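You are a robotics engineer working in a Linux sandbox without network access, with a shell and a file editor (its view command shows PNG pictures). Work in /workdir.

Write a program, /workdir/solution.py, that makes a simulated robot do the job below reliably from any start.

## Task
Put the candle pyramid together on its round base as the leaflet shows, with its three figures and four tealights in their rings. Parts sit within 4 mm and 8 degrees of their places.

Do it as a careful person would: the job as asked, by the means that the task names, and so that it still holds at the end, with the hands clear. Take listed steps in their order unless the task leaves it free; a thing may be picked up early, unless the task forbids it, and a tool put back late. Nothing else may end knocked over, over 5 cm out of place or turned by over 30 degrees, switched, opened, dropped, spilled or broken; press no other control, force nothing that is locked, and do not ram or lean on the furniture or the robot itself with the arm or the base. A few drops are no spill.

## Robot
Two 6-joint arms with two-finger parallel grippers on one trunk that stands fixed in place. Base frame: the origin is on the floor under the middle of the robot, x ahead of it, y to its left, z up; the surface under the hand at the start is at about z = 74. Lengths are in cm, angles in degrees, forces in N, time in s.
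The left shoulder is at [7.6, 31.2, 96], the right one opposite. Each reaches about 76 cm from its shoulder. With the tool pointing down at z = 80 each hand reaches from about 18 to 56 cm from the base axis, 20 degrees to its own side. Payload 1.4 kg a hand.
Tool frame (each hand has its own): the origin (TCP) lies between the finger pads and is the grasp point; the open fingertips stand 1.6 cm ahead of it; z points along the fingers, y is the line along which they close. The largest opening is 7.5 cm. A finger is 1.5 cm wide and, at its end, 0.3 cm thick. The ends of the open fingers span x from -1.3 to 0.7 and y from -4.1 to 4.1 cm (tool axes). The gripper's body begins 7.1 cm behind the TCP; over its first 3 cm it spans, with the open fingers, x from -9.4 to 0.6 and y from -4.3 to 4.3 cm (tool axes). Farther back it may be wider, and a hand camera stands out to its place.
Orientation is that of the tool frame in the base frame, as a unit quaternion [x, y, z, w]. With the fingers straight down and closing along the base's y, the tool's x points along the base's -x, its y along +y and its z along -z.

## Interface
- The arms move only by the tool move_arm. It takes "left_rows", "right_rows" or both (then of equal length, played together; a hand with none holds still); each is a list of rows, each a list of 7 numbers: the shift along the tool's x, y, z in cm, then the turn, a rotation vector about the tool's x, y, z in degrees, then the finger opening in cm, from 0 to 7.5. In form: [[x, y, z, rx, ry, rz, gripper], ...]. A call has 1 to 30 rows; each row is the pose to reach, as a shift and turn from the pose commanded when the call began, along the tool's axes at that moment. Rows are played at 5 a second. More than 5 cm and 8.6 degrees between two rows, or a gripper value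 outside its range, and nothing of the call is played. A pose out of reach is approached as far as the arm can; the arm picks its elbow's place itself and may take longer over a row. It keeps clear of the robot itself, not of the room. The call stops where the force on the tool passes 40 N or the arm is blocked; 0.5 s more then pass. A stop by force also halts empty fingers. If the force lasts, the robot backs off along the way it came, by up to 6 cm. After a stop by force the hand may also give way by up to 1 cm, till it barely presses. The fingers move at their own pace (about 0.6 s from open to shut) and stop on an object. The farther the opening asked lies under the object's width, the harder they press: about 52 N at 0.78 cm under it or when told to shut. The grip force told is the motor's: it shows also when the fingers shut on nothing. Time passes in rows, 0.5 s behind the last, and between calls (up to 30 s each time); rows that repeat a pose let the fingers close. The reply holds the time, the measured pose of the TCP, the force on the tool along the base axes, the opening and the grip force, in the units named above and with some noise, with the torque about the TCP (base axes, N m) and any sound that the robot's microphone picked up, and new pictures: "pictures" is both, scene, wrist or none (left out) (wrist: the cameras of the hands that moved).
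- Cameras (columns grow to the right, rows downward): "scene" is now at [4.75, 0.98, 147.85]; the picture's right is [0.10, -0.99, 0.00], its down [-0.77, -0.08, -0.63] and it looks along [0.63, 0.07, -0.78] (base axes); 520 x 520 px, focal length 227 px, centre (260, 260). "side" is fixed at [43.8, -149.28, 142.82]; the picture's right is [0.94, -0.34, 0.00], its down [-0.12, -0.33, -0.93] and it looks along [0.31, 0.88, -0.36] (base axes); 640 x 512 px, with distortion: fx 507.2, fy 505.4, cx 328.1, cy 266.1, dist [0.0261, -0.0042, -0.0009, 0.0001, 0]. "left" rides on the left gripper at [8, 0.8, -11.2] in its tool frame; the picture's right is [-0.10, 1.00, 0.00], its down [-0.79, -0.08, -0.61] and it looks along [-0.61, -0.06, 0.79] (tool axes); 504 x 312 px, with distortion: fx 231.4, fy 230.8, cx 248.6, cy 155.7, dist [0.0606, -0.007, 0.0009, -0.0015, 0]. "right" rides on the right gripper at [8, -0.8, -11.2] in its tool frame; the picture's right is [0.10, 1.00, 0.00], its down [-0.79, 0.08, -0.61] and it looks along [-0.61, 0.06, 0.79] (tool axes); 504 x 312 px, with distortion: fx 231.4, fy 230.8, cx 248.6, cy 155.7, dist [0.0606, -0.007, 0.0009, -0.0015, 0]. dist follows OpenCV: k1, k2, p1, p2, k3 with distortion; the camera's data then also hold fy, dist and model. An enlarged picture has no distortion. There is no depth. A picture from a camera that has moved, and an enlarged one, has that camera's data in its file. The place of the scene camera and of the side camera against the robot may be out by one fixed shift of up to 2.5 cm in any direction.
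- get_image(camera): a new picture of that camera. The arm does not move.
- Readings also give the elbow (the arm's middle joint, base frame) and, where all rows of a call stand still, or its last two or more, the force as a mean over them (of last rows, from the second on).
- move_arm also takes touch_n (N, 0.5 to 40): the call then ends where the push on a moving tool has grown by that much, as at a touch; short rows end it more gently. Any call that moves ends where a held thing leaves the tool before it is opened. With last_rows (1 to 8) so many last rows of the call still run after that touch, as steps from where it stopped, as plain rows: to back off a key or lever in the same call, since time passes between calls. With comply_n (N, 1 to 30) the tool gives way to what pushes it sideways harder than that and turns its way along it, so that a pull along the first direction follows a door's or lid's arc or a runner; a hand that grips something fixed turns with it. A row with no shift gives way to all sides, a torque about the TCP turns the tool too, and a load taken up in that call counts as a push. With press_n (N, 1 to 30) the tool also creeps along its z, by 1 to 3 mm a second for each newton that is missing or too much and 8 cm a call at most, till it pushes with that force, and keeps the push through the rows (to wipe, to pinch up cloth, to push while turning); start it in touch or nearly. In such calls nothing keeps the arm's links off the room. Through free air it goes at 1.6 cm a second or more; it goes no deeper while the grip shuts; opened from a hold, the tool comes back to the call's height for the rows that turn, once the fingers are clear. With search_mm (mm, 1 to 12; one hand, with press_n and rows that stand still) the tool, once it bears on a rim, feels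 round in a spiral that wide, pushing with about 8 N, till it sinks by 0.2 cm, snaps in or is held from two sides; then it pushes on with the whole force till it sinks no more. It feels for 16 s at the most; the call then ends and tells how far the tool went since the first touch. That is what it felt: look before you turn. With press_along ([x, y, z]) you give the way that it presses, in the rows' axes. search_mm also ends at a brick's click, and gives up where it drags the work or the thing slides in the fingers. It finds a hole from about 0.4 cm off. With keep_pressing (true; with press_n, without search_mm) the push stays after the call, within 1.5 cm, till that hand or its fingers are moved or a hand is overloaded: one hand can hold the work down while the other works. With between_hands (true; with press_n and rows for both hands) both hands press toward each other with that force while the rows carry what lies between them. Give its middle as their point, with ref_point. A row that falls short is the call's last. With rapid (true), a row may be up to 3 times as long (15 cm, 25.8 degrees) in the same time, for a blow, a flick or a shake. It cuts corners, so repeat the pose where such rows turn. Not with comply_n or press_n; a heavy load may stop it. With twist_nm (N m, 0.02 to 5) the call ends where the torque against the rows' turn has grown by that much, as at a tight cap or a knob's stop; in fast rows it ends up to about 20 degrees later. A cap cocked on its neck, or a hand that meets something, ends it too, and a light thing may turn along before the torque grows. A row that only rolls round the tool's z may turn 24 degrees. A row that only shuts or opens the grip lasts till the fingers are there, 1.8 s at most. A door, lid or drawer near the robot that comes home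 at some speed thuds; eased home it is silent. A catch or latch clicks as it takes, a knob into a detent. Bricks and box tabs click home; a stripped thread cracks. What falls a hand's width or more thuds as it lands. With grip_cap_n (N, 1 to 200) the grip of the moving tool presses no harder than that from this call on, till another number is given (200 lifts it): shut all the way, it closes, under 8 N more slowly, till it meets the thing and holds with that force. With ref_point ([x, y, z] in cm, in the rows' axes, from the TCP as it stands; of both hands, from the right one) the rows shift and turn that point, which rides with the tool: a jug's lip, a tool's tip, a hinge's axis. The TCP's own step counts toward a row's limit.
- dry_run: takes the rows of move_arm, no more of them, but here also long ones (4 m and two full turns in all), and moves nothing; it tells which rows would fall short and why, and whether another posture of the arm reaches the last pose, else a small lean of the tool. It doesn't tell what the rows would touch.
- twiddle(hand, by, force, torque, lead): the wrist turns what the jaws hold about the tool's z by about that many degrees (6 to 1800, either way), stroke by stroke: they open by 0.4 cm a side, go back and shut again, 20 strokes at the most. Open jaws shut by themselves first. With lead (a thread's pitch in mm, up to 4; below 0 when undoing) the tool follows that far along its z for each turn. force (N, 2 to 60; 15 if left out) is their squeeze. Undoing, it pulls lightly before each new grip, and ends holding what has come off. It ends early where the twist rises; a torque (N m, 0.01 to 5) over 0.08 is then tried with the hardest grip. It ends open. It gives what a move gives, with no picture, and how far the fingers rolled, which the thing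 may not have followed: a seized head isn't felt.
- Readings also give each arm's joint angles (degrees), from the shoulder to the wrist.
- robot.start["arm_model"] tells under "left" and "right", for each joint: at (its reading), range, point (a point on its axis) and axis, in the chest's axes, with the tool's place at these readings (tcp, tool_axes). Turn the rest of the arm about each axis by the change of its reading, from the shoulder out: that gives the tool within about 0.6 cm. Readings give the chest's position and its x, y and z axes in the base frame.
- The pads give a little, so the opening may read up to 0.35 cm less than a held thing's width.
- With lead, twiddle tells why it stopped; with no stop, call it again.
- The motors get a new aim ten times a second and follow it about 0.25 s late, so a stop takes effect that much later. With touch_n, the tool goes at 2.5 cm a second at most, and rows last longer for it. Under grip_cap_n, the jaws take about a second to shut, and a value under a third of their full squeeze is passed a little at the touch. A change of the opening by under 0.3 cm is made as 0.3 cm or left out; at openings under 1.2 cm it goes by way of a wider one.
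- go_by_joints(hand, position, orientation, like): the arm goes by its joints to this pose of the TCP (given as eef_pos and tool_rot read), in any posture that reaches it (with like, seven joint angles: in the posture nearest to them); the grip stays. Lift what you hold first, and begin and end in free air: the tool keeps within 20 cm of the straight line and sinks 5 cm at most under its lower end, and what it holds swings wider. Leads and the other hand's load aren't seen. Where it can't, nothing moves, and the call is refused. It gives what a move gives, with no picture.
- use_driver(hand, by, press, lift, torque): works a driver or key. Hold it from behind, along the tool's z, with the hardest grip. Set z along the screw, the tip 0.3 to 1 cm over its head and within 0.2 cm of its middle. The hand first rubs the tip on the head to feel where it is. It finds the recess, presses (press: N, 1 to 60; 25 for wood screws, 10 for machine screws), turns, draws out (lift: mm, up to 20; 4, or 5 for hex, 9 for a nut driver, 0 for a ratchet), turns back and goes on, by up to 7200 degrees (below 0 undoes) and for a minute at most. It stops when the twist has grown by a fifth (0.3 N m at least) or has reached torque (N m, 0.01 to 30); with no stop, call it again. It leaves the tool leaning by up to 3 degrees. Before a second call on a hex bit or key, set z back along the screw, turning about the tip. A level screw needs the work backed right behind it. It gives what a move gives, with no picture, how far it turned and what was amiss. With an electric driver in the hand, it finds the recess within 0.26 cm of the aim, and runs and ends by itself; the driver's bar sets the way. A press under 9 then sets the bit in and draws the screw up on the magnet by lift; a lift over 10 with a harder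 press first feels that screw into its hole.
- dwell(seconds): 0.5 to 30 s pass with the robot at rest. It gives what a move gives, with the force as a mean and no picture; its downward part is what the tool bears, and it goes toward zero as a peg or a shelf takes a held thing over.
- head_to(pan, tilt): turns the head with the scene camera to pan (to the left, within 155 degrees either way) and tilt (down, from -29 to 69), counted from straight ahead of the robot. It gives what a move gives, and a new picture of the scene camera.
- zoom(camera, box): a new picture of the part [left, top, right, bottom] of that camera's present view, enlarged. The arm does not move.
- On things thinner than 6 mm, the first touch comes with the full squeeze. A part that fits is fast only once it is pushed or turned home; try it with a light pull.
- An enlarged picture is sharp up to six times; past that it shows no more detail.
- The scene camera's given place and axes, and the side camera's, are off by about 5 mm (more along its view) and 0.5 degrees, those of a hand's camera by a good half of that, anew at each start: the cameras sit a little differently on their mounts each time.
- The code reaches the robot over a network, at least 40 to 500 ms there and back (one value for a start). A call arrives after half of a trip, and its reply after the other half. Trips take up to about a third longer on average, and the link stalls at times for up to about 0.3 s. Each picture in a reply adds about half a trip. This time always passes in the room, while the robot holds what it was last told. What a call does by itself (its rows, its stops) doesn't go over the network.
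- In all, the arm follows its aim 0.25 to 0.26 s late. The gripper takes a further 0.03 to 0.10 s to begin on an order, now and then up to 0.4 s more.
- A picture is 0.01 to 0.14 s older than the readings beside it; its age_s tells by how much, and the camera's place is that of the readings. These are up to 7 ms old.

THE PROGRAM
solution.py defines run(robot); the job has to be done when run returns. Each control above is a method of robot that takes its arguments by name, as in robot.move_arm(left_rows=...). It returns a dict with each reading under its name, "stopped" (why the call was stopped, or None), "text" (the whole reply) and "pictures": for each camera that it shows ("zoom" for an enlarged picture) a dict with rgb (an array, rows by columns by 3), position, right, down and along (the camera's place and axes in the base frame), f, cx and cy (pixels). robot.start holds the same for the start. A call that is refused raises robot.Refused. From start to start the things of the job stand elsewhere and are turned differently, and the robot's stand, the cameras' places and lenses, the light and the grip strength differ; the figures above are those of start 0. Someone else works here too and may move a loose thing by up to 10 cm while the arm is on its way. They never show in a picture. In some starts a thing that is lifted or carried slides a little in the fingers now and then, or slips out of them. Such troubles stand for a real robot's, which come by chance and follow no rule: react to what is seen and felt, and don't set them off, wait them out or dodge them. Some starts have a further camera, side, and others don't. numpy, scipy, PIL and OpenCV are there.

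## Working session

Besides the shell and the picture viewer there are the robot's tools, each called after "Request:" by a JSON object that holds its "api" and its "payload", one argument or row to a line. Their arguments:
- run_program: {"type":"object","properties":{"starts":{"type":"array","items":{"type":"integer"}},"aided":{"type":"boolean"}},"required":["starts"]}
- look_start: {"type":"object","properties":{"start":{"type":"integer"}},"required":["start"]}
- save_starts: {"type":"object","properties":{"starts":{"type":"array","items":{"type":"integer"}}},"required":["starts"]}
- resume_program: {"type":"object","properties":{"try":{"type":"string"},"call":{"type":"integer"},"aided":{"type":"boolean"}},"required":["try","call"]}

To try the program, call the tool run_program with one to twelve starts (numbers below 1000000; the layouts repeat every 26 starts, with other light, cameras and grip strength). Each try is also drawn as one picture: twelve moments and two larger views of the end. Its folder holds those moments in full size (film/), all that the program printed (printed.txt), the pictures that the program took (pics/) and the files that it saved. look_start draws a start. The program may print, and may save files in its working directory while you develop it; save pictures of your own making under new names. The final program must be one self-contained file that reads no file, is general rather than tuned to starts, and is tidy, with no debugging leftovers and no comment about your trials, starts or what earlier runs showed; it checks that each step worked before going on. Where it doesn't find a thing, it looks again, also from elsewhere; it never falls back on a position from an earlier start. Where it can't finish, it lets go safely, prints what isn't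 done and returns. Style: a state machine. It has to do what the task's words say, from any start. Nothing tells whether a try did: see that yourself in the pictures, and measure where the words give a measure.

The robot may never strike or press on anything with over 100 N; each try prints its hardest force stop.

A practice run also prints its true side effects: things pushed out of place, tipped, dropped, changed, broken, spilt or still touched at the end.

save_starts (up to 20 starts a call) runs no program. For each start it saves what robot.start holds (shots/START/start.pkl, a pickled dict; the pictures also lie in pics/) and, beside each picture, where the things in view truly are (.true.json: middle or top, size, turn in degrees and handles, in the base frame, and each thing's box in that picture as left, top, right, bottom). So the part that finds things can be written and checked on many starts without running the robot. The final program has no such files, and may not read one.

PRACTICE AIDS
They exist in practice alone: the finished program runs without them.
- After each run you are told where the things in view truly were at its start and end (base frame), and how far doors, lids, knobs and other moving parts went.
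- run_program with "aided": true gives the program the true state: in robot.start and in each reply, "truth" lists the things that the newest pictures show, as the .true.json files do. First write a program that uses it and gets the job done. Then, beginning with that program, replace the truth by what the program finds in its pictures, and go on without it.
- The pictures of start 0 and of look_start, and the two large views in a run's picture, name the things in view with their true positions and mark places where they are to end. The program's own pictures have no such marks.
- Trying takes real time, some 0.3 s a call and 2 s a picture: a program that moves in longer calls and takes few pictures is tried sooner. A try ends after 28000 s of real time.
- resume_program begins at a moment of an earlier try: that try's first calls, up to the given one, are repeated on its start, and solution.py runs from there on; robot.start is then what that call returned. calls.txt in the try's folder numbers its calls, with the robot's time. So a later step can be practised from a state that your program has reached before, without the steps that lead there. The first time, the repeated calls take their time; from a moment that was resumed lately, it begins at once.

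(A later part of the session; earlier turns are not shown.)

Request:
{"api": "run_program", "payload": {
  "starts": [26,28,37,38]
}}

```text
start 26: the program ran to its end; ended at 64 s after 29 calls; force stops 0; side effects: cp light is still touched; picture: runs/013_start26/film.png
truly, at the start (base frame, cm): round pyramid base middle [51.5, 7.0, 75.5], turned -90.0 degrees; pyramid spindle middle [60.0, 24.0, 81.7], turned -90.0 degrees; turned pyramid pillar middle [54.0, 24.0, 79.9], turned -90.0 degrees; turned pyramid pillar middle [48.0, 24.0, 79.9], turned -90.0 degrees; red cross beam middle [66.3, 32.0, 76.2], turned -90.0 degrees; white pyramid turntable middle [55.7, 36.5, 76.7], turned -90.0 degrees; turned snowman figure middle [43.3, 34.5, 77.6], turned -90.0 degrees; turned fir figure middle [35.5, 39.4, 76.6], turned -69.0 degrees; turned fir figure middle [43.3, 29.0, 77.6], turned -90.0 degrees; wooden fan wheel middle [61.5, -25.6, 77.6], turned -56.0 degrees; red pyramid tealight middle [43.0, -10.8, 75.8], turned -90.0 degrees; red pyramid tealight middle [44.0, -20.0, 75.8], turned -2.0 degrees; red pyramid tealight middle [46.3, -32.2, 74.8], turned -40.0 degrees; red pyramid tealight middle [53.7, -10.5, 75.8], turned -90.0 degrees; fan wheel board middle [54.5, -18.0, 75.2], turned -90.0 degrees; pillar board middle [54.5, 32.0, 75.2], turned -90.0 degrees
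truly, at the end (base frame, cm): round pyramid base middle [51.5, 7.0, 75.5], turned -90.0 degrees; pyramid spindle middle [60.0, 24.0, 81.7], turned -90.0 degrees; turned pyramid pillar middle [54.0, 24.0, 79.9], turned -90.0 degrees; turned pyramid pillar middle [48.0, 24.0, 79.9], turned -90.0 degrees; red cross beam middle [66.3, 32.0, 76.2], turned -90.0 degrees; white pyramid turntable middle [55.7, 36.5, 76.7], turned -90.0 degrees; turned snowman figure middle [43.3, 34.5, 77.6], turned -90.0 degrees; turned fir figure middle [35.5, 39.4, 76.6], turned -69.0 degrees; turned fir figure middle [43.3, 29.0, 77.6], turned -90.0 degrees; wooden fan wheel middle [61.5, -25.6, 77.6], turned -56.0 degrees; red pyramid tealight middle [57.1, 12.8, 80.1], turned -61.0 degrees; red pyramid tealight middle [44.0, -20.0, 75.8], turned -2.0 degrees; red pyramid tealight middle [46.3, -32.2, 74.8], turned -40.0 degrees; red pyramid tealight middle [53.7, -10.5, 75.8], turned -90.0 degrees; pillar board middle [54.5, 32.0, 75.2], turned -90.0 degrees; candle pyramid leaflet middle [81.6, 12.8, 87.3], turned -89.0 degrees
 
    [22] settle x2 miss [-0.06  0.03  0.04] lag [-0.12 -0.12  0.43 -0.25 -0.26  0.12]
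    [23] look L 0.04/0.2 ba 83 br 84 TEAL 0.97(0.06) te 94 te 61
    [25] settle x2 miss [-0.03 -0.07  0.01] lag [-0.21 -0.03  0.3   0.13  0.02  0.25]
[27] 77s cpu 24 CARRY gap 3.71 force 14
    [29] look L 0.33/0.2 BASE 0.80(0.05) br 92 br 83 sp 93 pi 86 cr 95 TEAL 0.89(0.27)
Traceback (most recent call last):
  File "solution.py", line 1874, in run
    job.run()
    ~~~~~~~^^
  File "solution.py", line 1448, in run
    state = self.attempt(state)
  File "solution.py", line 1457, in attempt
    return state()
  File "solution.py", line 1850, in g
    out = f(self)
  File "solution.py", line 1611, in carry
    if not self.watch([rig.view(arm)]):
           ~~~~~~~~~~^^^^^^^^^^^^^^^^^
  File "solution.py", line 1819, in _watch_d
    b = [t for t in T if 'base' in t['name']]
                    ^
TypeError: 'function' object is not iterable

                                                                                                                                                                                                                                                                                                                                                                                                                                                                                                                                                                                                                                                                                                                                                                                                                                                                                                                                                                                                                                                                                                                                                                                                                                                                                                                                                                                                                                                                                                                                                            
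END calls 29 pictures 13 time 82 cpu 25 troubles 0 open 13

start 28: the program ran to its end; ended at 66 s after 30 calls; force stops 0; side effects: cp light is still touched; picture: runs/013_start28/film.png
truly, at the start (base frame, cm): round pyramid base middle [51.5, 12.0, 75.5], turned -90.0 degrees; pyramid spindle middle [60.0, 29.0, 81.7], turned -90.0 degrees; turned pyramid pillar middle [54.0, 29.0, 79.9], turned -90.0 degrees; turned pyramid pillar middle [48.0, 29.0, 79.9], turned -90.0 degrees; red cross beam middle [66.3, 37.0, 76.2], turned -90.0 degrees; white pyramid turntable middle [55.7, 41.5, 76.7], turned -90.0 degrees; turned snowman figure middle [50.4, 33.1, 77.6], turned -1.0 degrees; turned fir figure middle [47.0, 49.3, 76.6], turned 2.0 degrees; turned fir figure middle [47.6, 43.1, 77.6], turned 98.0 degrees; wooden fan wheel middle [59.7, -14.5, 77.6], turned -90.0 degrees; red pyramid tealight middle [43.0, -5.8, 75.8], turned -90.0 degrees; red pyramid tealight middle [43.0, -13.0, 75.8], turned -90.0 degrees; red pyramid tealight middle [38.7, -20.5, 75.4], turned 32.0 degrees; red pyramid tealight middle [50.0, -5.8, 75.8], turned -90.0 degrees; pillar board middle [54.5, 37.0, 75.2], turned -90.0 degrees; fan wheel board middle [54.5, -13.0, 75.2], turned -90.0 degrees
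truly, at the end (base frame, cm): round pyramid base middle [51.5, 12.0, 75.5], turned -90.0 degrees; pyramid spindle middle [60.0, 29.0, 81.7], turned -90.0 degrees; turned pyramid pillar middle [54.0, 29.0, 79.9], turned -90.0 degrees; turned pyramid pillar middle [48.0, 29.0, 79.9], turned -90.0 degrees; red cross beam middle [66.3, 37.0, 76.2], turned -90.0 degrees; white pyramid turntable middle [55.7, 41.5, 76.7], turned -90.0 degrees; turned snowman figure middle [50.4, 33.1, 77.6], turned -1.0 degrees; turned fir figure middle [47.0, 49.3, 76.6], turned 2.0 degrees; turned fir figure middle [47.6, 43.1, 77.6], turned 98.0 degrees; wooden fan wheel middle [59.7, -14.5, 77.6], turned -90.0 degrees; red pyramid tealight middle [56.9, 17.9, 80.5], turned -60.0 degrees; red pyramid tealight middle [43.0, -13.0, 75.8], turned -90.0 degrees; red pyramid tealight middle [38.7, -20.5, 75.4], turned 32.0 degrees; red pyramid tealight middle [50.0, -5.8, 75.8], turned -90.0 degrees; pillar board middle [54.5, 37.0, 75.2], turned -90.0 degrees; candle pyramid leaflet middle [82.4, 11.2, 87.3], turned -94.0 degrees
 
    [22] settle x2 miss [-0.08 -0.08  0.04] lag [ 0.08 -0.08  0.39 -0.12 -0.38  0.21]
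    [23] look L 0.08/0.3 ba 87 br 92 TEAL 0.96(0.07) te 82 te 91
    [26] settle x3 miss [ 0.02 -0.03 -0.06] lag [-0.07 -0.14  0.35  0.01 -0.2   0.15]
[28] 75s cpu 20 CARRY gap 3.70 force 15
    [30] look L 0.16/0.2 BASE 0.87(0.05) br 94 br 89 sp 90 pi 88 cr 96 TEAL 0.94(0.15)
Traceback (most recent call last):
  File "solution.py", line 1874, in run
    job.run()
    ~~~~~~~^^
  File "solution.py", line 1448, in run
    state = self.attempt(state)
  File "solution.py", line 1457, in attempt
    return state()
  File "solution.py", line 1850, in g
    out = f(self)
  File "solution.py", line 1611, in carry
    if not self.watch([rig.view(arm)]):
           ~~~~~~~~~~^^^^^^^^^^^^^^^^^
  File "solution.py", line 1819, in _watch_d
    b = [t for t in T if 'base' in t['name']]
                    ^
TypeError: 'function' object is not iterable

                                                                                                                                                                                                                                                                                                                                                                                                                                                                                                                                                                                                                                                                                                                                                                                                                                                                                                                                                                                                                                                                                                                                                                                                                                                                                                                                                                                                                                                                                                                                                            
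END calls 30 pictures 13 time 80 cpu 21 troubles 0 open 13

start 37: the program ran to its end; ended at 59 s after 28 calls; force stops 0; side effects: cp light is still touched; picture: runs/013_start37/film.png
truly, at the start (base frame, cm): round pyramid base middle [51.5, -3.0, 75.5], turned -90.0 degrees; pyramid spindle middle [59.7, 15.3, 81.7], turned -93.0 degrees; turned pyramid pillar middle [53.7, 15.6, 79.9], turned -93.0 degrees; turned pyramid pillar middle [47.7, 15.9, 79.9], turned -93.0 degrees; red cross beam middle [66.4, 23.1, 76.2], turned -93.0 degrees; white pyramid turntable middle [51.7, 23.8, 76.7], turned -7.0 degrees; turned snowman figure middle [43.5, 26.6, 77.6], turned -93.0 degrees; turned fir figure middle [40.6, 39.4, 76.6], turned -127.0 degrees; turned fir figure middle [43.3, 21.1, 77.6], turned -93.0 degrees; wooden fan wheel middle [59.7, -29.5, 77.6], turned -90.0 degrees; red pyramid tealight middle [43.0, -20.8, 75.8], turned -90.0 degrees; red pyramid tealight middle [43.0, -28.0, 75.8], turned -90.0 degrees; red pyramid tealight middle [47.5, -34.9, 75.8], turned 10.0 degrees; red pyramid tealight middle [50.0, -20.8, 75.8], turned -90.0 degrees; fan wheel board middle [54.5, -28.0, 75.2], turned -90.0 degrees; pillar board middle [54.6, 23.6, 75.2], turned -93.0 degrees
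truly, at the end (base frame, cm): round pyramid base middle [51.5, -3.0, 75.5], turned -90.0 degrees; pyramid spindle middle [59.7, 15.3, 81.7], turned -93.0 degrees; turned pyramid pillar middle [53.7, 15.6, 79.9], turned -93.0 degrees; turned pyramid pillar middle [47.7, 15.9, 79.9], turned -93.0 degrees; red cross beam middle [66.4, 23.1, 76.2], turned -93.0 degrees; white pyramid turntable middle [51.7, 23.8, 76.7], turned -7.0 degrees; turned snowman figure middle [43.5, 26.6, 77.6], turned -93.0 degrees; turned fir figure middle [40.6, 39.4, 76.6], turned -127.0 degrees; turned fir figure middle [43.3, 21.1, 77.6], turned -93.0 degrees; wooden fan wheel middle [59.7, -29.5, 77.6], turned -90.0 degrees; red pyramid tealight middle [43.0, -20.8, 75.8], turned -90.0 degrees; red pyramid tealight middle [43.0, -28.0, 75.8], turned -90.0 degrees; red pyramid tealight middle [57.0, 2.7, 79.1], turned 47.0 degrees; red pyramid tealight middle [50.0, -20.8, 75.8], turned -90.0 degrees; pillar board middle [54.6, 23.6, 75.2], turned -93.0 degrees; candle pyramid leaflet middle [84.1, -4.8, 87.3], turned -90.0 degrees
 
    [22] settle x2 miss [ 0.07 -0.05  0.03] lag [ 0.14 -0.07  0.28 -0.03 -0.17  0.24]
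    [23] look R 0.12/0.1 ba 76 br 92 fa 77 te 98 te 83 TEAL 0.87(0.18)
    [24] settle x1 miss [-0.09 -0.01 -0.09] lag [ 0.07 -0.08  0.21  0.27 -0.12  0.18]
[26] 67s cpu 20 CARRY gap 3.67 force 16
    [28] look R 0.29/0.5 BASE 0.71(0.05) br 85 sp 82 pi 94 pi 85 TEAL 0.87(0.26)
Traceback (most recent call last):
  File "solution.py", line 1874, in run
    job.run()
    ~~~~~~~^^
  File "solution.py", line 1448, in run
    state = self.attempt(state)
  File "solution.py", line 1457, in attempt
    return state()
  File "solution.py", line 1850, in g
    out = f(self)
  File "solution.py", line 1611, in carry
    if not self.watch([rig.view(arm)]):
           ~~~~~~~~~~^^^^^^^^^^^^^^^^^
  File "solution.py", line 1819, in _watch_d
    b = [t for t in T if 'base' in t['name']]
                    ^
TypeError: 'function' object is not iterable

                                                                                                                                                                                                                                                                                                                                                                                                                                                                                                                                                                                                                                                                                                                                                                                                                                                                                                                                                                                                                                                                                                                                                                                                                                                                                                                                                                                                                                                                                                                                                            
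END calls 28 pictures 13 time 74 cpu 20 troubles 0 open 13

start 38: the program ran to its end; ended at 63 s after 29 calls; force stops 0; side effects: cp light is still touched; picture: runs/013_start38/film.png
truly, at the start (base frame, cm): round pyramid base middle [53.1, -2.0, 75.5], turned -86.0 degrees; pyramid spindle middle [60.0, 14.0, 81.7], turned -90.0 degrees; turned pyramid pillar middle [54.0, 14.0, 79.9], turned -90.0 degrees; turned pyramid pillar middle [48.0, 14.0, 79.9], turned -90.0 degrees; red cross beam middle [66.3, 22.0, 76.2], turned -90.0 degrees; white pyramid turntable middle [55.7, 26.5, 76.7], turned -90.0 degrees; turned snowman figure middle [44.2, 16.4, 77.6], turned 79.0 degrees; turned fir figure middle [44.5, 38.1, 74.8], turned 164.0 degrees; turned fir figure middle [50.2, 18.5, 77.6], turned 78.0 degrees; wooden fan wheel middle [62.6, -27.5, 77.6], turned -104.0 degrees; red pyramid tealight middle [43.0, -20.8, 75.8], turned -90.0 degrees; red pyramid tealight middle [43.0, -28.0, 75.8], turned -90.0 degrees; red pyramid tealight middle [43.3, -40.9, 74.8], turned -124.0 degrees; red pyramid tealight middle [50.0, -20.8, 75.8], turned -90.0 degrees; pillar board middle [54.5, 22.0, 75.2], turned -90.0 degrees; fan wheel board middle [54.5, -28.0, 75.2], turned -90.0 degrees
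truly, at the end (base frame, cm): round pyramid base middle [53.1, -2.0, 75.5], turned -86.0 degrees; pyramid spindle middle [60.0, 14.0, 81.7], turned -90.0 degrees; turned pyramid pillar middle [54.0, 14.0, 79.9], turned -90.0 degrees; turned pyramid pillar middle [48.0, 14.0, 79.9], turned -90.0 degrees; red cross beam middle [66.3, 22.0, 76.2], turned -90.0 degrees; white pyramid turntable middle [55.7, 26.5, 76.7], turned -90.0 degrees; turned snowman figure middle [44.2, 16.4, 77.6], turned 79.0 degrees; turned fir figure middle [50.2, 18.5, 77.6], turned 78.0 degrees; wooden fan wheel middle [62.6, -27.5, 77.6], turned -104.0 degrees; red pyramid tealight middle [58.0, 4.0, 79.2], turned -57.0 degrees; red pyramid tealight middle [43.0, -28.0, 75.8], turned -90.0 degrees; red pyramid tealight middle [43.3, -40.9, 74.8], turned -124.0 degrees; red pyramid tealight middle [50.0, -20.8, 75.8], turned -90.0 degrees; pillar board middle [54.5, 22.0, 75.2], turned -90.0 degrees; candle pyramid leaflet middle [83.8, -1.1, 87.3], turned -89.0 degrees; fan wheel board middle [54.5, -28.0, 75.2], turned -90.0 degrees
 
    [21] settle x1 miss [-0.18 -0.01  0.2 ] lag [-0.15 -0.01  0.16 -0.18 -0.03  0.21]
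    [22] look L 0.15/0.2 ba 56 br 86 TEAL 0.95(0.15) te 85 te 93
    [25] settle x3 miss [ 0.04 -0.01 -0.14] lag [-0.21 -0.05  0.2  -0.06 -0.05  0.16]
[27] 73s cpu 20 CARRY gap 3.66 force 15
    [29] look L 0.43/0.1 BASE 0.86(0.08) br 93 br 82 sp 92 pi 89 cr 92 TEAL 0.86(0.35)
Traceback (most recent call last):
  File "solution.py", line 1874, in run
    job.run()
    ~~~~~~~^^
  File "solution.py", line 1448, in run
    state = self.attempt(state)
  File "solution.py", line 1457, in attempt
    return state()
  File "solution.py", line 1850, in g
    out = f(self)
  File "solution.py", line 1611, in carry
    if not self.watch([rig.view(arm)]):
           ~~~~~~~~~~^^^^^^^^^^^^^^^^^
  File "solution.py", line 1819, in _watch_d
    b = [t for t in T if 'base' in t['name']]
                    ^
TypeError: 'function' object is not iterable

                                                                                                                                                                                                                                                                                                                                                                                                                                                                                                                                                                                                                                                                                                                                                                                                                                                                                                                                                                                                                                                                                                                                                                                                                                                                                                                                                                                                                                                                                                                                                            
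END calls 29 pictures 13 time 78 cpu 21 troubles 0 open 13
```

```bash
cd /workdir && cat src/z_debug.py && cat build.py && wc -l src/*.py
```

```text
# ================================================================ DEBUG
import time as _time, pickle as _pickle, traceback as _tb, os as _os
np.set_printoptions(precision=2, suppress=True, linewidth=200)
_N = [0, 0]
_TRUTH = {}
_NAMES = {'tealight': 'tealight', 'spindle': 'spindle', 'turntable': 'turntable', 'fir': 'fir', 'snowman': 'snowman',
          'pillar': 'pyramid pillar', 'cross beam': 'beam', 'fan wheel': 'wooden fan'}
STOP_AFTER = __STOP__


class _Robot:
    def __init__(self, robot):
        self.r, self.start, self.Refused = robot, robot.start, robot.Refused

    def __getattr__(self, name):
        def call(**kw):
            _N[0] += 1
            reply = getattr(self.r, name)(**kw)
            _N[1] += len(reply.get('pictures', {}))
            for t in reply.get('truth', ()):
                _TRUTH.setdefault(t['name'], [])
            if 'truth' in reply and reply.get('pictures'):
                self.truth = reply['truth']
            self.last = reply if 'clock' in reply else getattr(self, 'last', None)
            if reply.get('stopped'):
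                print('   STOPPED', reply['text'][:300])
            for line in reply.get('text', '').split('\n'):
                if 'sound' in line.lower() or 'short' in line.lower():
                    print('   TEXT', line[:200])
            return reply
        return call


def _name(w, t):
    return t.kind.name[:4] if isinstance(t, Part) else 'base' if t is w.base else 'brd'


def _draw(view, sights):
    im = np.ascontiguousarray(np.clip(view.rgb, 0, 255).astype(np.uint8)[..., ::-1])
    for s in sights:
        if s.view is view and len(s.edges):
            s.support()
            for p, b in zip(s.pixels, s.borne):
                x, y = np.rint(p).astype(int)
                if 0 <= x < im.shape[1] and 0 <= y < im.shape[0]:
                    im[y, x] = (255, 255, 0) if b > .5 else (255, 0, 255)
    return im


_measure = Rig.measure
def _measure_d(self, views, *a, **k):
    w = self.world
    before = {t: t.local for t in w.things()}
    tools = {arm: arm.tool.frame for arm in self.arms}
    try:
        _pickle.dump(_freeze(self, views), open('m%04d.pkl' % _N[0], 'wb'))
    except Exception as e:
        print('nofreeze', e)
    out = _measure(self, views, *a, **k)
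    s = '    [%d] look ' % _N[0]
    for arm in self.arms:
        if any(v.camera is arm.camera for v in views):
            d = offset(tools[arm], arm.tool.frame)
            s += '%s %.2f/%.1f ' % (arm.side[0].upper(), norm(d[:3]), np.degrees(norm(d[3:])))
    s += ' '.join('%s %.2f(%.2f)' % (_name(w, t).upper(), v, norm(t.local[:3, 3] - before[t][:3, 3])) if t in a else '%s %.0f' % (_name(w, t)[:2], 100 * v) for t, v in out.items())
    print(s)
    sights = [Sight(v, t, w.things() + self.hands(), 400) for v in views for t in out]
    cv2.imwrite('m%04d.jpg' % _N[0], np.hstack([cv2.resize(_draw(v, sights), (504, 312)) for v in views]), [1, 92])
    return out
Rig.measure = _measure_d


def _freeze(rig, views):
    w = rig.world
    bodies = w.grounds + w.parts + [a.tool for a in rig.arms]
    idx = lambda b: bodies.index(b) if b in bodies else None
    return dict(things=[(t.local, idx(t.parent), t.doubt, getattr(t, 'found', True), w.seats.index(t.seat) if getattr(t, 'seat', None) in w.seats else None) for t in w.grounds + w.parts],
                arms=[dict(error=a.error.copy(), covariance=a.covariance.copy(), read=a.read, aim=a.aim, gap=a.gap, opening=a.opening, lag=a.lag, width=a.width,
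                           tool=a.tool.local, camera=a.camera.local, load=idx(a.load)) for a in rig.arms],
                head=w.head.frame,
                views=[dict(arm=[v.camera is a.camera for a in rig.arms].index(True), rgb=cv2.imencode('.png', np.clip(v.rgb + .5, 0, 255).astype(np.uint8))[1], focal=v.focal, centre=v.centre, dist=v.dist) for v in views])


_settle = Rig.settle
def _settle_d(self, arm, goal, points, play, *a, **k):
    n, local = _N[0], apply(inv(arm.tool.frame), points)
    _settle(self, arm, goal, points, play, *a, **k)
    print('    [%d] settle x%d miss %s lag %s' % (_N[0], _N[0] - n, (apply(arm.tool.frame, local) - apply(goal, local))[0], arm.lag * [1, 1, 1, 57, 57, 57]))
Rig.settle = _settle_d

_watch = Job.watch
def _watch_d(self, *a, **k):
    try:
        return _watch(self, *a, **k)
    finally:
        d = offset(self.seat.frame @ self.turn, self.part.frame)
        s = '        part-seat %s tilt %s' % (d[:3], np.degrees(d[3:]).round(1))
        T = getattr(self.rig.robot, 'truth', None)
        if T:
            b = [t for t in T if 'base' in t['name']]
            c = [t for t in T if _NAMES[self.part.kind.name] in t['name']]
            if b and c:
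                mine = self.part.middle - self.world.base.middle
                t = min(c, key=lambda t: norm(np.array(t['centre']) - b[0]['centre'] - mine))
                s += ' | seen-true %s true tilt %s' % (mine - (np.array(t['centre']) - b[0]['centre']), t['tilt'])
        print(s)
Job.watch = _watch_d

_wiggle = Rig.wiggle
def _wiggle_d(self, *a, **k):
    print('    [%d] wiggle at height %.2f' % (_N[0], _JOB[0].height()), _JOB[0].part.place - _JOB[0].seat.place)
    _wiggle(self, *a, **k)
    print('       -> %.2f' % _JOB[0].height())
Rig.wiggle = _wiggle_d
_JOB = []


def _wrap(name):
    f = getattr(Job, name)
    def g(self):
        extra = ''
        if name == 'approach':
            T = self.hold.frame
            h = heading(np.cross(T[:3, 1], UP))
            extra = '%s at %s tilt %.0f %s hold %.0f/%.0f %s' % (self.part.kind.name, self.part.place, angle(self.part.axis), self.arm.side, h, np.degrees(np.arctan2(T[:3, 2] @ spin(h)[:, 0], -T[2, 2])), '' if self.stopover is None else 'STOPOVER')
        if name == 'carry':
            extra = 'gap %.2f force %.0f' % (self.arm.gap, self.arm.force)
        if name == 'choose' and len(self.world.open_seats()) <= 13 - STOP_AFTER and STOP_AFTER < 13:
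            return None
        print('[%d] %.0fs cpu %.0f %s %s' % (_N[0], _time.time() - _T0[0], _time.process_time(), name.upper(), extra), flush=True)
        out = f(self)
        if name == 'survey':
            print('    base', self.world.base.place, ' '.join('%s%s' % (p.kind.name[:4], '*' if p.seat else '?' if not p.found else '(%.0f,%.0f,t%.0f)' % (*p.place[:2], angle(p.axis))) for p in self.world.parts))
        return out
    setattr(Job, name, g)
for _s in __STATES__:
    _wrap(_s)
_T0 = [0]


def run(robot):
    _T0[0] = _time.time()
    import faulthandler, signal
    faulthandler.dump_traceback_later(__LIMIT__ + 60, exit=True)
    def _late(*a):
        raise RuntimeError('watchdog')
    try:
        signal.signal(signal.SIGALRM, _late)
        signal.alarm(__LIMIT__)
    except ValueError:
        print('no alarm')
    job = Job(_Robot(robot))
    _JOB.append(job)
    try:
        job.run()
    except Exception:
        print(_tb.format_exc()[-1500:])
        crashed = True
    signal.alarm(0)
    print(' ' * 1500)
    print('END calls %d pictures %d time %.0f cpu %.0f troubles %d open %d' % (*_N, _time.time() - _T0[0], _time.process_time(), job.troubles, len(job.world.open_seats())))
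import glob,sys,re
src=''.join(open(f).read() for f in sorted(glob.glob('/workdir/src/[a-x]_*.py')))
if len(sys.argv)>1:
    job=open('/workdir/src/k_job.py').read()
    states=sorted((set(re.findall(r'(?:return|else|state =) self\.(\w+)\b(?![(.])',job))&set(re.findall(r'def (\w+)\(self\)',job))))
    src+=open('/workdir/src/z_debug.py').read().replace('__STOP__',sys.argv[1]).replace('__LIMIT__',sys.argv[3] if len(sys.argv)>3 else '900').replace('__STATES__',repr(states))
    if len(sys.argv)>2: src=src.replace('MOST_STEPS = 14','MOST_STEPS = '+sys.argv[2])
compile(src,'solution.py','exec')
open('/workdir/solution.py','w').write(src);print(len(src.split('\n')),'lines')
  141 src/a_geom.py
   84 src/b_vision.py
  132 src/c_shape.py
  139 src/d_fit.py
  215 src/e_kinds.py
  226 src/f_world.py
   44 src/g_kin.py
  110 src/h_arm.py
  161 src/i_plan.py
  171 src/j_rig.py
  294 src/k_job.py
  163 src/z_debug.py
 1880 total
```

```bash
cd /workdir && sed -i 's/self.r, self.start, self.Refused = robot, robot.start, robot.Refused/self.r, self.start, self.Refused = robot, robot.start, robot.Refused\n        self.truth = self.last = None/' src/z_debug.py && sed -i "s/src.replace('MOST_STEPS = 14','MOST_STEPS = '+sys.argv\[2\])/src.replace('MOST_TROUBLES = 14','MOST_TROUBLES = '+sys.argv[2])/" build.py && cat src/j_rig.py src/k_job.py
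```

```text
# ---------------------------------------------------------------- the robot

def parking(arm, out=50):
    return pose((20, out * arm.sign, 100), tool_turn(0, 0))


class Rig:
    """Moves the arms, takes the pictures and keeps the world up to date."""

    def __init__(self, robot):
        self.robot, self.world = robot, World()
        self.arms = [Arm(side, robot.start) for side in ("left", "right")]
        self.missed = set()

    def other(self, arm):
        return self.arms[1 - self.arms.index(arm)]

    def hands(self):
        return [thing for arm in self.arms for thing in arm.things]

    def obstacles(self, arm):
        return self.world.things(arm.load) + self.other(arm).things

    # ------------------------------------------------------------ moving

    def play(self, arm, aims, **options):
        """Commands poses one after the other, and checks that nothing stopped the arm or left its fingers."""
        steps = []
        for aim in aims:
            steps += between(steps[-1] if steps else arm.aim, aim, 4.5, 8)
        for first in range(0, len(steps), 30):
            some = steps[first:first + 30]
            rows = [[*way[:3, 3].tolist(), *np.degrees(rotvec(way[:3, :3])).tolist(), float(arm.opening)]
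                    for way in inv(arm.aim) @ np.array(some)]
            reply = self.robot.move_arm(**{arm.side + "_rows": rows}, **options)
            for each in self.arms:
                each.note(reply)
            arm.aim = arm.read if reply["stopped"] else some[-1]
            if arm.load and abs(arm.gap - arm.width) > 0.7 * arm.width:
                lost, arm.load = arm.load, None
                lost.found = False
                lost.ride(None)
                raise Trouble("the %s slipped out of the fingers" % lost.kind.name)
            if reply["stopped"]:
                raise Trouble("the %s arm was stopped: %s" % (arm.side, reply["stopped"]))

    def follow(self, arm, tools, sinking=False):
        """Goes along true poses; unless it is to sink onto them, the hand is aimed a little high, as it sags."""
        lag = arm.lag if sinking else np.r_[arm.lag[:2], -0.7, arm.lag[3:]]
        self.play(arm, [moved(arm.reading_for(tool), -lag) for tool in tools])

    def go_over(self, arm, goal):
        self.follow(arm, way_over(self.world, arm, goal, self.obstacles(arm)))

    def go_to(self, arm, goal):
        way = way_over(self.world, arm, goal, self.obstacles(arm))
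        self.follow(arm, way + between(way[-1], goal, 2))

    def sink(self, arm, goal, stride=0.5):
        self.follow(arm, between(arm.tool.frame, goal, stride) + [goal], sinking=True)

    def settle(self, arm, goal, points, play, swing_back=True):
        """Brings the tool to a goal till points that ride on it are within play of their places.

        The joints stick, so the goal is always come at from the same side, and aimed beyond by the lag last seen.
        """
        wanted, local = arm.reading_for(goal), apply(inv(arm.tool.frame), points)
        back = swing_back * (arm.motions(wanted) @ np.radians([-0.55, 0, 0, 0, 1.0, -0.8]) + (0, 0, 0.8, 0, 0, 0))
        for attempt in range(12):
            aim = moved(wanted, -arm.lag)
            self.play(arm, [moved(aim, share * back) for share in (1, 1, 1, 0.5, 0, 0)])
            arm.lag = np.clip(arm.lag + offset(wanted, arm.read) * (0.5 if attempt else 0.8), -MOST_LAG, MOST_LAG)
            miss = apply(arm.read, local) - apply(wanted, local)
            if np.linalg.norm(miss * (1, 1, play / 0.3), axis=1).max() < play * (0.8 + attempt / 8):
                return

    def wiggle(self, arm, size):
        """Circles round the present aim, ever less widely."""
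        turns = np.radians(np.arange(18) * 60)
        radii = size * np.minimum(1, np.linspace(2, 0, len(turns)))
        self.play(arm, [shifted(arm.aim, (r * np.cos(a), r * np.sin(a), 0)) for r, a in zip(radii, turns)])

    def grip(self, arm, opening, **options):
        """Works the fingers, with the hand aimed at where it is so that it stays there."""
        arm.opening = opening
        self.play(arm, [arm.read] * (3 if opening else 7), **options)

    def park(self, arm):
        spot = parking(arm)
        if norm(arm.read[:3, 3] - spot[:3, 3]) > 8:
            try:
                way = way_over(self.world, arm, spot, self.obstacles(arm))
            except Trouble:
                back = shifted(arm.tool.frame, -5 * arm.tool.frame[:3, 2])
                way = between(arm.tool.frame, back, 1.2) + [shifted(back, max(102 - back[2, 3], 0) * UP)]
            self.follow(arm, way + between(way[-1], spot, 3))

    # ------------------------------------------------------------ looking

    def overview(self):
        """Three enlarged pictures of the head camera, joined into one of the whole table."""
        self.robot.head_to(pan=0, tilt=60)
        tiles = [self.robot.zoom(camera="scene", box=[left, 190, left + 130, 320])["pictures"]["zoom"] for left in (55, 185, 315)]
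        left, middle, right = (np.float32(tile["rgb"]) for tile in tiles)
        left *= np.median(middle[:, :3]) / np.median(left[:, -3:])
        right *= np.median(middle[:, -3:]) / np.median(right[:, :3])
        return {**tiles[0], "rgb": np.hstack([left, middle, right])}

    def view(self, arm):
        arm.lens = View(self.robot.get_image(camera=arm.side)["pictures"][arm.side], arm.camera)
        return arm.lens

    def close_up(self, arm, focus, radius):
        """An enlarged picture of a hand's camera that shows radius cm round a point."""
        size = arm.lens.size
        half = size / 2 * np.clip(2 * radius * arm.lens.focal[0] / norm(focus - arm.camera.place) / size[1], 0.2, 1)
        middle = np.clip(arm.lens.project(focus), half, size - half)
        box = np.rint(np.r_[middle - half, middle + half]).astype(int).tolist()
        return View(self.robot.zoom(camera=arm.side, box=box)["pictures"]["zoom"], arm.camera)

    def measure(self, views, *wanted):
        """Fits the hands and the wanted things to pictures; tells for each thing in view how well it fits.

        Other parts serve as landmarks, and stay where they were thought to be.
        """
        world = self.world
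        arms = [arm for arm in self.arms if any(view.camera is arm.camera for view in views)]
        landmarks = [part for part in world.things(*world.grounds) if not any(thing.follows(part) for thing in wanted)]
        sights = [Sight(view, thing, world.things() + self.hands(), 400) for view in views for thing in world.things()
                  if thing not in landmarks or (thing.doubt is not LOOSE and norm(thing.middle - view.camera.place) < 30)]
        sights = [sight for sight in sights if sight.weight.sum() > 8]
        if not sights:
            return {}
        things = [thing for thing in world.things() if any(sight.thing is thing for sight in sights)]
        doubts = {**{arm.tool: arm.doubt() for arm in arms}, **{thing: thing.doubt for thing in things}}
        before = {body: body.local for body in doubts}
        left = fit(sights, doubts, scanned=[arm.tool for arm in arms] + [thing for thing in wanted if thing in things])
        weights, supports = np.array([(sight.weight.sum() + 1e-6, sight.support()) for sight in sights]).T
        shares = {thing: weights * [sight.thing is thing for sight in sights] for thing in things}
        fits = {thing: np.average(supports, weights=share) for thing, share in shares.items()}
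        sound = np.average(supports, weights=weights) > 0.4
        for body, local in before.items():
            if body in landmarks or not sound or (body in fits and fits[body] < 0.3):
                body.local = local
        for arm in arms if sound else ():
            arm.learn(left[arm.tool])
        for thing in set(things) - self.missed - set(wanted):
            if fits[thing] < 0.22 and shares[thing].sum() > 30 and norm(thing.middle - views[0].camera.place) < 30:
                self.missed.add(thing)
                raise Trouble("something on the table has been moved")
        return fits

    def find_in_hand(self, arm, view):
        """Looks for a part that has slid or swung in the fingers."""
        part, tool = arm.load, arm.tool.frame
        turns = [pitch(turn) for turn in (0, -14, 14, -30, 30)] + [rot((np.radians(turn), 0, 0)) for turn in (-20, 20)]
        doubt = spread((0.45, 0.1, 0.45), (3, 6, 4), tool[:3, :3], part.place - tool[:3, 3])
        guesses = [(tool @ pose(turn=turn) @ part.local, arm.tool, doubt) for turn in turns]
        self.world.best_of(view, part, guesses, self.world.things() + self.hands())

    def calibrate(self, arm):
        """Finds the camera's true place on the hand by the fingertips, seen against the bare table."""
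        arm.camera.local = inv(arm.read) @ self.view(arm).read
        told = arm.camera.local
        view = self.close_up(arm, apply(arm.tool.frame, (0, 0, 1)), 3.2)
        sights = [Sight(view, finger) for finger in arm.things[:2]]
        fit(sights, {arm.camera: spread((0.25,) * 3, (0.05,) * 3)}, (5, 3, 1.8, 1.2, 0.8))
        if min(sight.support() for sight in sights) < SEEN:
            arm.camera.local = told


# ---------------------------------------------------------------- the job, as a state machine

HOVER, PRESS = 0.4, 0.3
MOST_TROUBLES, MOST_TRIES, MOST_STEPS = 14, 6, 400


class Job:
    """Each state is a method that does one step, checks it and returns the next state."""

    def __init__(self, robot):
        self.refused = robot.Refused
        self.rig = Rig(robot)
        self.world = self.rig.world
        self.arm = self.part = self.seat = self.hold = self.grip = self.stopover = self.turn = None
        self.width = self.gate = self.tries = self.troubles = 0
        self.watchers, self.oriented = [], set()

    def run(self):
        state = self.prepare
        for _ in range(MOST_STEPS):
            if state is None or self.troubles > MOST_TROUBLES:
                break
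            state = self.attempt(state)
        if state is not None:
            self.attempt(self.let_go)
            self.attempt(self.clear_hands)
        for seat in self.world.open_seats():
            print("Not done: a %s is not in its place." % seat.kind.name)

    def attempt(self, state):
        try:
            return state()
        except (Trouble, self.refused) as trouble:
            print("Trouble: %s." % trouble)
            self.troubles += 1
            if self.part:
                self.part.failures[self.arm, self.grip] += 1
            return self.survey if all(arm.lens for arm in self.rig.arms) else self.prepare

    def holding(self):
        return bool(self.arm and self.arm.load)

    # ------------------------------------------------------------ finding out what to do

    def prepare(self):
        for arm in self.rig.arms:
            arm.opening = 7.5
            self.rig.play(arm, between(arm.aim, parking(arm, 40), 3))
            self.rig.calibrate(arm)
            self.rig.play(arm, [parking(arm)])
        return self.survey

    def clear_hands(self):
        for arm in sorted(self.rig.arms, key=lambda arm: arm is self.arm):
            self.rig.park(arm)

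    def survey(self):
        """Looks over the whole table with the hands out of the way: at the start, after trouble and at the end."""
        self.clear_hands()
        self.world.survey(self.rig.overview(), self.rig.hands())
        if self.holding():
            return self.carry if self.world.open_seats()[0] is self.seat and self.stopover is None else self.put_aside
        return self.choose if self.world.open_seats() else None

    def orient(self):
        """Lets each hand's camera find out where its arm truly stands."""
        for arm, board in zip(self.rig.arms, self.world.boards):
            if arm not in self.oriented:
                self.rig.go_to(arm, pose((36, board.place[1], 97), tool_turn(0, 15)))
                if self.rig.measure([self.rig.view(arm)]).get(board, 0) < SEEN:
                    raise Trouble("the %s hand's camera does not see its board" % arm.side)
                self.oriented.add(arm)
        return self.choose

    def choose(self):
        """Takes the next open seat, and the part and the hold that fill it most easily."""
        world = self.world
        if len(self.oriented) < 2:
            return self.orient
        if not world.open_seats():
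            return self.survey
        self.seat = world.open_seats()[0]
        parts = [part for part in world.parts if part.kind is self.seat.kind and part.found and not part.seat]
        if not parts:
            return self.search
        plans = [(route(world, self.rig.arms, part, self.seat.frame), part) for part in parts]
        (cost, (_, options, grip, turn), self.stopover), part = min(plans, key=lambda plan: plan[0][0])
        if np.isinf(cost):
            raise Trouble("no hand can bring a %s to its place" % part.kind.name)
        tool, self.width = options.best(grip, turn)
        self.part, self.arm, self.grip, self.hold = part, options.arm, grip, Body(inv(part.frame) @ tool, part)
        return self.approach

    def search(self):
        """Looks for a missing part from elsewhere, with the hands' cameras."""
        rig, world = self.rig, self.world
        part = next(part for part in world.parts if part.kind is self.seat.kind and not part.found)
        for arm in rig.arms:
            rig.park(rig.other(arm))
            arm.opening = 7.5
            for x, out, azimuth in ((36, 30, 0), (44, 14, -55), (26, 8, -30), (34, 38, 25)):
                rig.go_to(arm, pose((x, world.base.place[1] + out * arm.sign, 102), tool_turn(azimuth * arm.sign, 12)))
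                view = rig.view(arm)
                rig.measure([view])
                world.find([part], view, rig.hands())
                if part.found:
                    return self.choose
        self.troubles += 3
        raise Trouble("a %s is nowhere to be seen" % part.kind.name)

    # ------------------------------------------------------------ taking a part

    def approach(self):
        """Goes over the part, with the whole hand above its top, and measures it from there."""
        rig, arm, part = self.rig, self.arm, self.part
        rig.park(rig.other(arm))
        arm.opening = self.width + part.kind.margin
        top, lowest = apply(part.frame, part.shape.skin)[:, 2].max(), apply(self.hold.frame, GRIPPER)[:, 2].min()
        rig.go_over(arm, shifted(self.hold.frame, np.clip(top - lowest + 0.5, 2.5, 6) * UP))
        view, was = rig.view(arm), Body(part.frame)
        support = rig.measure([view], part).get(part, 0)
        if support < (0.8 if part.doubt is LOOSE else SEEN + 0.05) and not self.world.find_posture(view, part, rig.hands()):
            part.found = False
            raise Trouble("the %s is not where it was" % part.kind.name)
        self.world.book(part)
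        as_planned = norm(part.middle - apply(was.frame, part.shape.middle)) < 0.7 and angle(part.axis, was.frame[:3, 2]) < 6
        return self.grasp if as_planned and not part.seat else self.choose

    def grasp(self):
        rig, arm, part = self.rig, self.arm, self.part
        rig.sink(arm, shifted(self.hold.frame, 2 * UP), 1.2)
        rig.settle(arm, shifted(self.hold.frame, UP), arm.tool.place[None], 0.5)
        if rig.measure([rig.view(arm)], part).get(part, 0) < SEEN - 0.1:
            raise Trouble("the %s is not between the fingers" % part.kind.name)
        rig.settle(arm, shifted(self.hold.frame, 0.8 * UP), arm.tool.place[None], 0.15)
        rig.sink(arm, shifted(self.hold.frame, -part.kind.dip * UP))
        rig.grip(arm, 0, grip_cap_n=part.kind.squeeze)
        if abs(arm.gap + 0.1 - self.width) > 0.35:
            rig.grip(arm, self.width + part.kind.margin)
            raise Trouble("the fingers missed the %s" % part.kind.name)
        part.put(part.frame, arm.tool, LOOSE)
        part.local = shifted(part.local, (0, -apply(part.local, self.hold.local[:3, 3])[1], 0))
        arm.load, arm.width = part, arm.gap
        return self.carry if self.stopover is None else self.put_aside

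    # ------------------------------------------------------------ putting it in

    def tool_at(self, height):
        """The tool's pose that holds the part so far over its seat."""
        return shifted(self.seat.frame, height * self.seat.frame[:3, 2]) @ self.turn @ inv(self.part.local)

    def height(self):
        return apply(inv(self.seat.frame), self.part.place)[2]

    def as_held(self):
        return [(inv(self.part.local), self.width, 0)]

    def watch(self, views=None):
        """Measures the part against its seat; tells whether it has kept its place in the fingers."""
        rig, part, arm = self.rig, self.part, self.arm
        radius, was = 1.8 + np.abs(part.shape.skin[:, :2]).max(), part.local
        views = views or [rig.close_up(each, part.place + 0.6 * UP, radius) for each in self.watchers]
        for again in (False, True):
            if arm.load:
                part.doubt = spread((0.25, 0.06, 0.25), (1.5, 4, 3), arm.tool.frame[:3, :3], part.place - arm.tool.place)
            fits = rig.measure(views, self.seat.parent, part)
            if again or not arm.load or fits.get(part, 1) > SEEN - 0.1:
                break
            rig.find_in_hand(arm, views[0])
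        if fits.get(self.seat.parent, 1) < SEEN - 0.1 or fits.get(part, 1) < 0.33:
            raise Trouble("the %s or its seat does not show where it should" % part.kind.name)
        change = offset(was, part.local)
        return norm(change[:3]) < 0.8 and np.degrees(norm(change[3:])) < 7

    def carry(self):
        """Brings the part over its seat, and finds the seat with the same hand's camera."""
        rig, arm, part, seat = self.rig, self.arm, self.part, self.seat
        options = Options(self.world, arm, part, seat.frame, self.as_held())
        if np.isinf(options.least[0, 0]):
            part.failures[arm, self.grip] += 2
            return self.put_aside
        self.turn = inv(seat.frame) @ options.best(0, 0)[0] @ part.local
        self.gate, self.tries = seat.gates[0], 0
        rig.park(rig.other(arm))
        rig.go_over(arm, self.tool_at(self.gate + 1.5))
        if not self.watch([rig.view(arm)]):
            return self.carry
        rig.sink(arm, self.tool_at(self.gate + 1.5), 1.0)
        return self.post_watcher

    def post_watcher(self):
        """Brings the other hand's camera to watch from the side, where there is room for it."""
        rig, helper = self.rig, self.rig.other(self.arm)
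        self.watchers, helper.opening = [self.arm], 7.5
        focus = apply(self.seat.frame, (0, 0, self.gate))
        for spot in lookouts(self.world, helper, self.arm, focus, self.world.things(self.part))[:6]:
            try:
                way = way_over(self.world, helper, spot, rig.obstacles(helper))
            except Trouble:
                continue
            rig.follow(helper, way + between(way[-1], spot, 2))
            rig.measure([rig.view(helper)], self.part)
            self.watchers.append(helper)
            break
        return self.line_up

    def line_up(self):
        """Holds the part just over its gate till the cameras see it in line."""
        rig, arm, part, seat = self.rig, self.arm, self.part, self.seat
        for attempt in range(4):
            mouths = apply(part.frame, seat.mouths)
            rig.settle(arm, self.tool_at(self.gate + HOVER), mouths, seat.play, self.gate == seat.gates[0])
            if not self.watch():
                return self.carry
            aside, _, tilt = seat.miss(part)
            if aside < seat.play * (1.3 + attempt / 3) and tilt < 2.5 + attempt:
                break
        return self.lower

    def lower(self):
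        """Lowers the part through its gate, stage by stage, and checks that it goes along."""
        rig, arm, seat = self.rig, self.arm, self.seat
        following = [gate for gate in seat.gates if gate < self.gate]
        end = following[0] + 1.0 if following else -PRESS
        for stage, height in enumerate([*np.arange(self.gate - 0.8, end + 0.7, -2.5), end]):
            rig.sink(arm, self.tool_at(height), 0.8 if stage else 0.25)
            allowed = max(height + 0.5, seat.sunk)
            if self.height() > allowed:
                rig.wiggle(arm, 0.45)
            if self.height() > allowed:
                return self.back_off
        if following:
            self.gate = following[0]
            return self.line_up
        self.watch()
        aside, over, tilt = seat.miss(self.part)
        return self.release if aside < 0.25 and over < seat.sunk + 0.08 and tilt < 8 else self.back_off

    def back_off(self):
        self.tries += 1
        self.rig.follow(self.arm, between(self.arm.tool.frame, self.tool_at(self.gate + 1.2), 1.0))
        if self.tries >= MOST_TRIES:
            print("Trouble: the %s does not go in as it is held." % self.part.kind.name)
            self.troubles += 1
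            self.part.failures[self.arm, self.grip] += 2
            return self.put_aside
        return self.line_up if self.watch() else self.carry

    def open_hand(self):
        arm, part = self.arm, self.part
        arm.load = None
        part.put(part.frame, None, LOOSE)
        self.rig.grip(arm, self.width + part.kind.margin)
        self.rig.go_over(arm, arm.tool.frame)

    def release(self):
        """Lets go, and looks whether the part sits; one that does not will be taken again."""
        self.open_hand()
        self.watch()
        self.world.book(self.part)
        return self.choose

    # ------------------------------------------------------------ setting it down

    def put_aside(self):
        """Sets the part down on the bare table, to take it anew."""
        rig, world, arm, part = self.rig, self.world, self.arm, self.part
        rig.park(rig.other(arm))
        planned = [] if self.stopover is None else [self.stopover]
        for frame in planned + stopovers(world, part, False) + stopovers(world, part, True):
            options = landing(world, arm, part, frame, self.as_held())
            if np.isfinite(options.least[0, 0]):
                break
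        else:
            raise Trouble("there is no place to set the %s down" % part.kind.name)
        goal = options.best(0, 0)[0] @ part.local
        rig.go_over(arm, shifted(goal @ inv(part.local), 1.5 * UP))
        rig.measure([rig.view(arm)], part)
        rig.sink(arm, shifted(goal @ inv(part.local), -0.2 * UP))
        self.open_hand()
        part.put(pose(np.append(part.place[:2], frame[2, 3]), swing(part.axis, frame[:3, 2]) @ part.frame[:3, :3]), None, LOOSE)
        return self.choose

    def let_go(self):
        """Gives up what the hand holds without dropping it."""
        if self.holding():
            self.stopover = None
            self.put_aside()


def run(robot):
    Job(robot).run()
```

```bash
cd /workdir && python build.py 13 6 1500
```

```text
1882 lines
```

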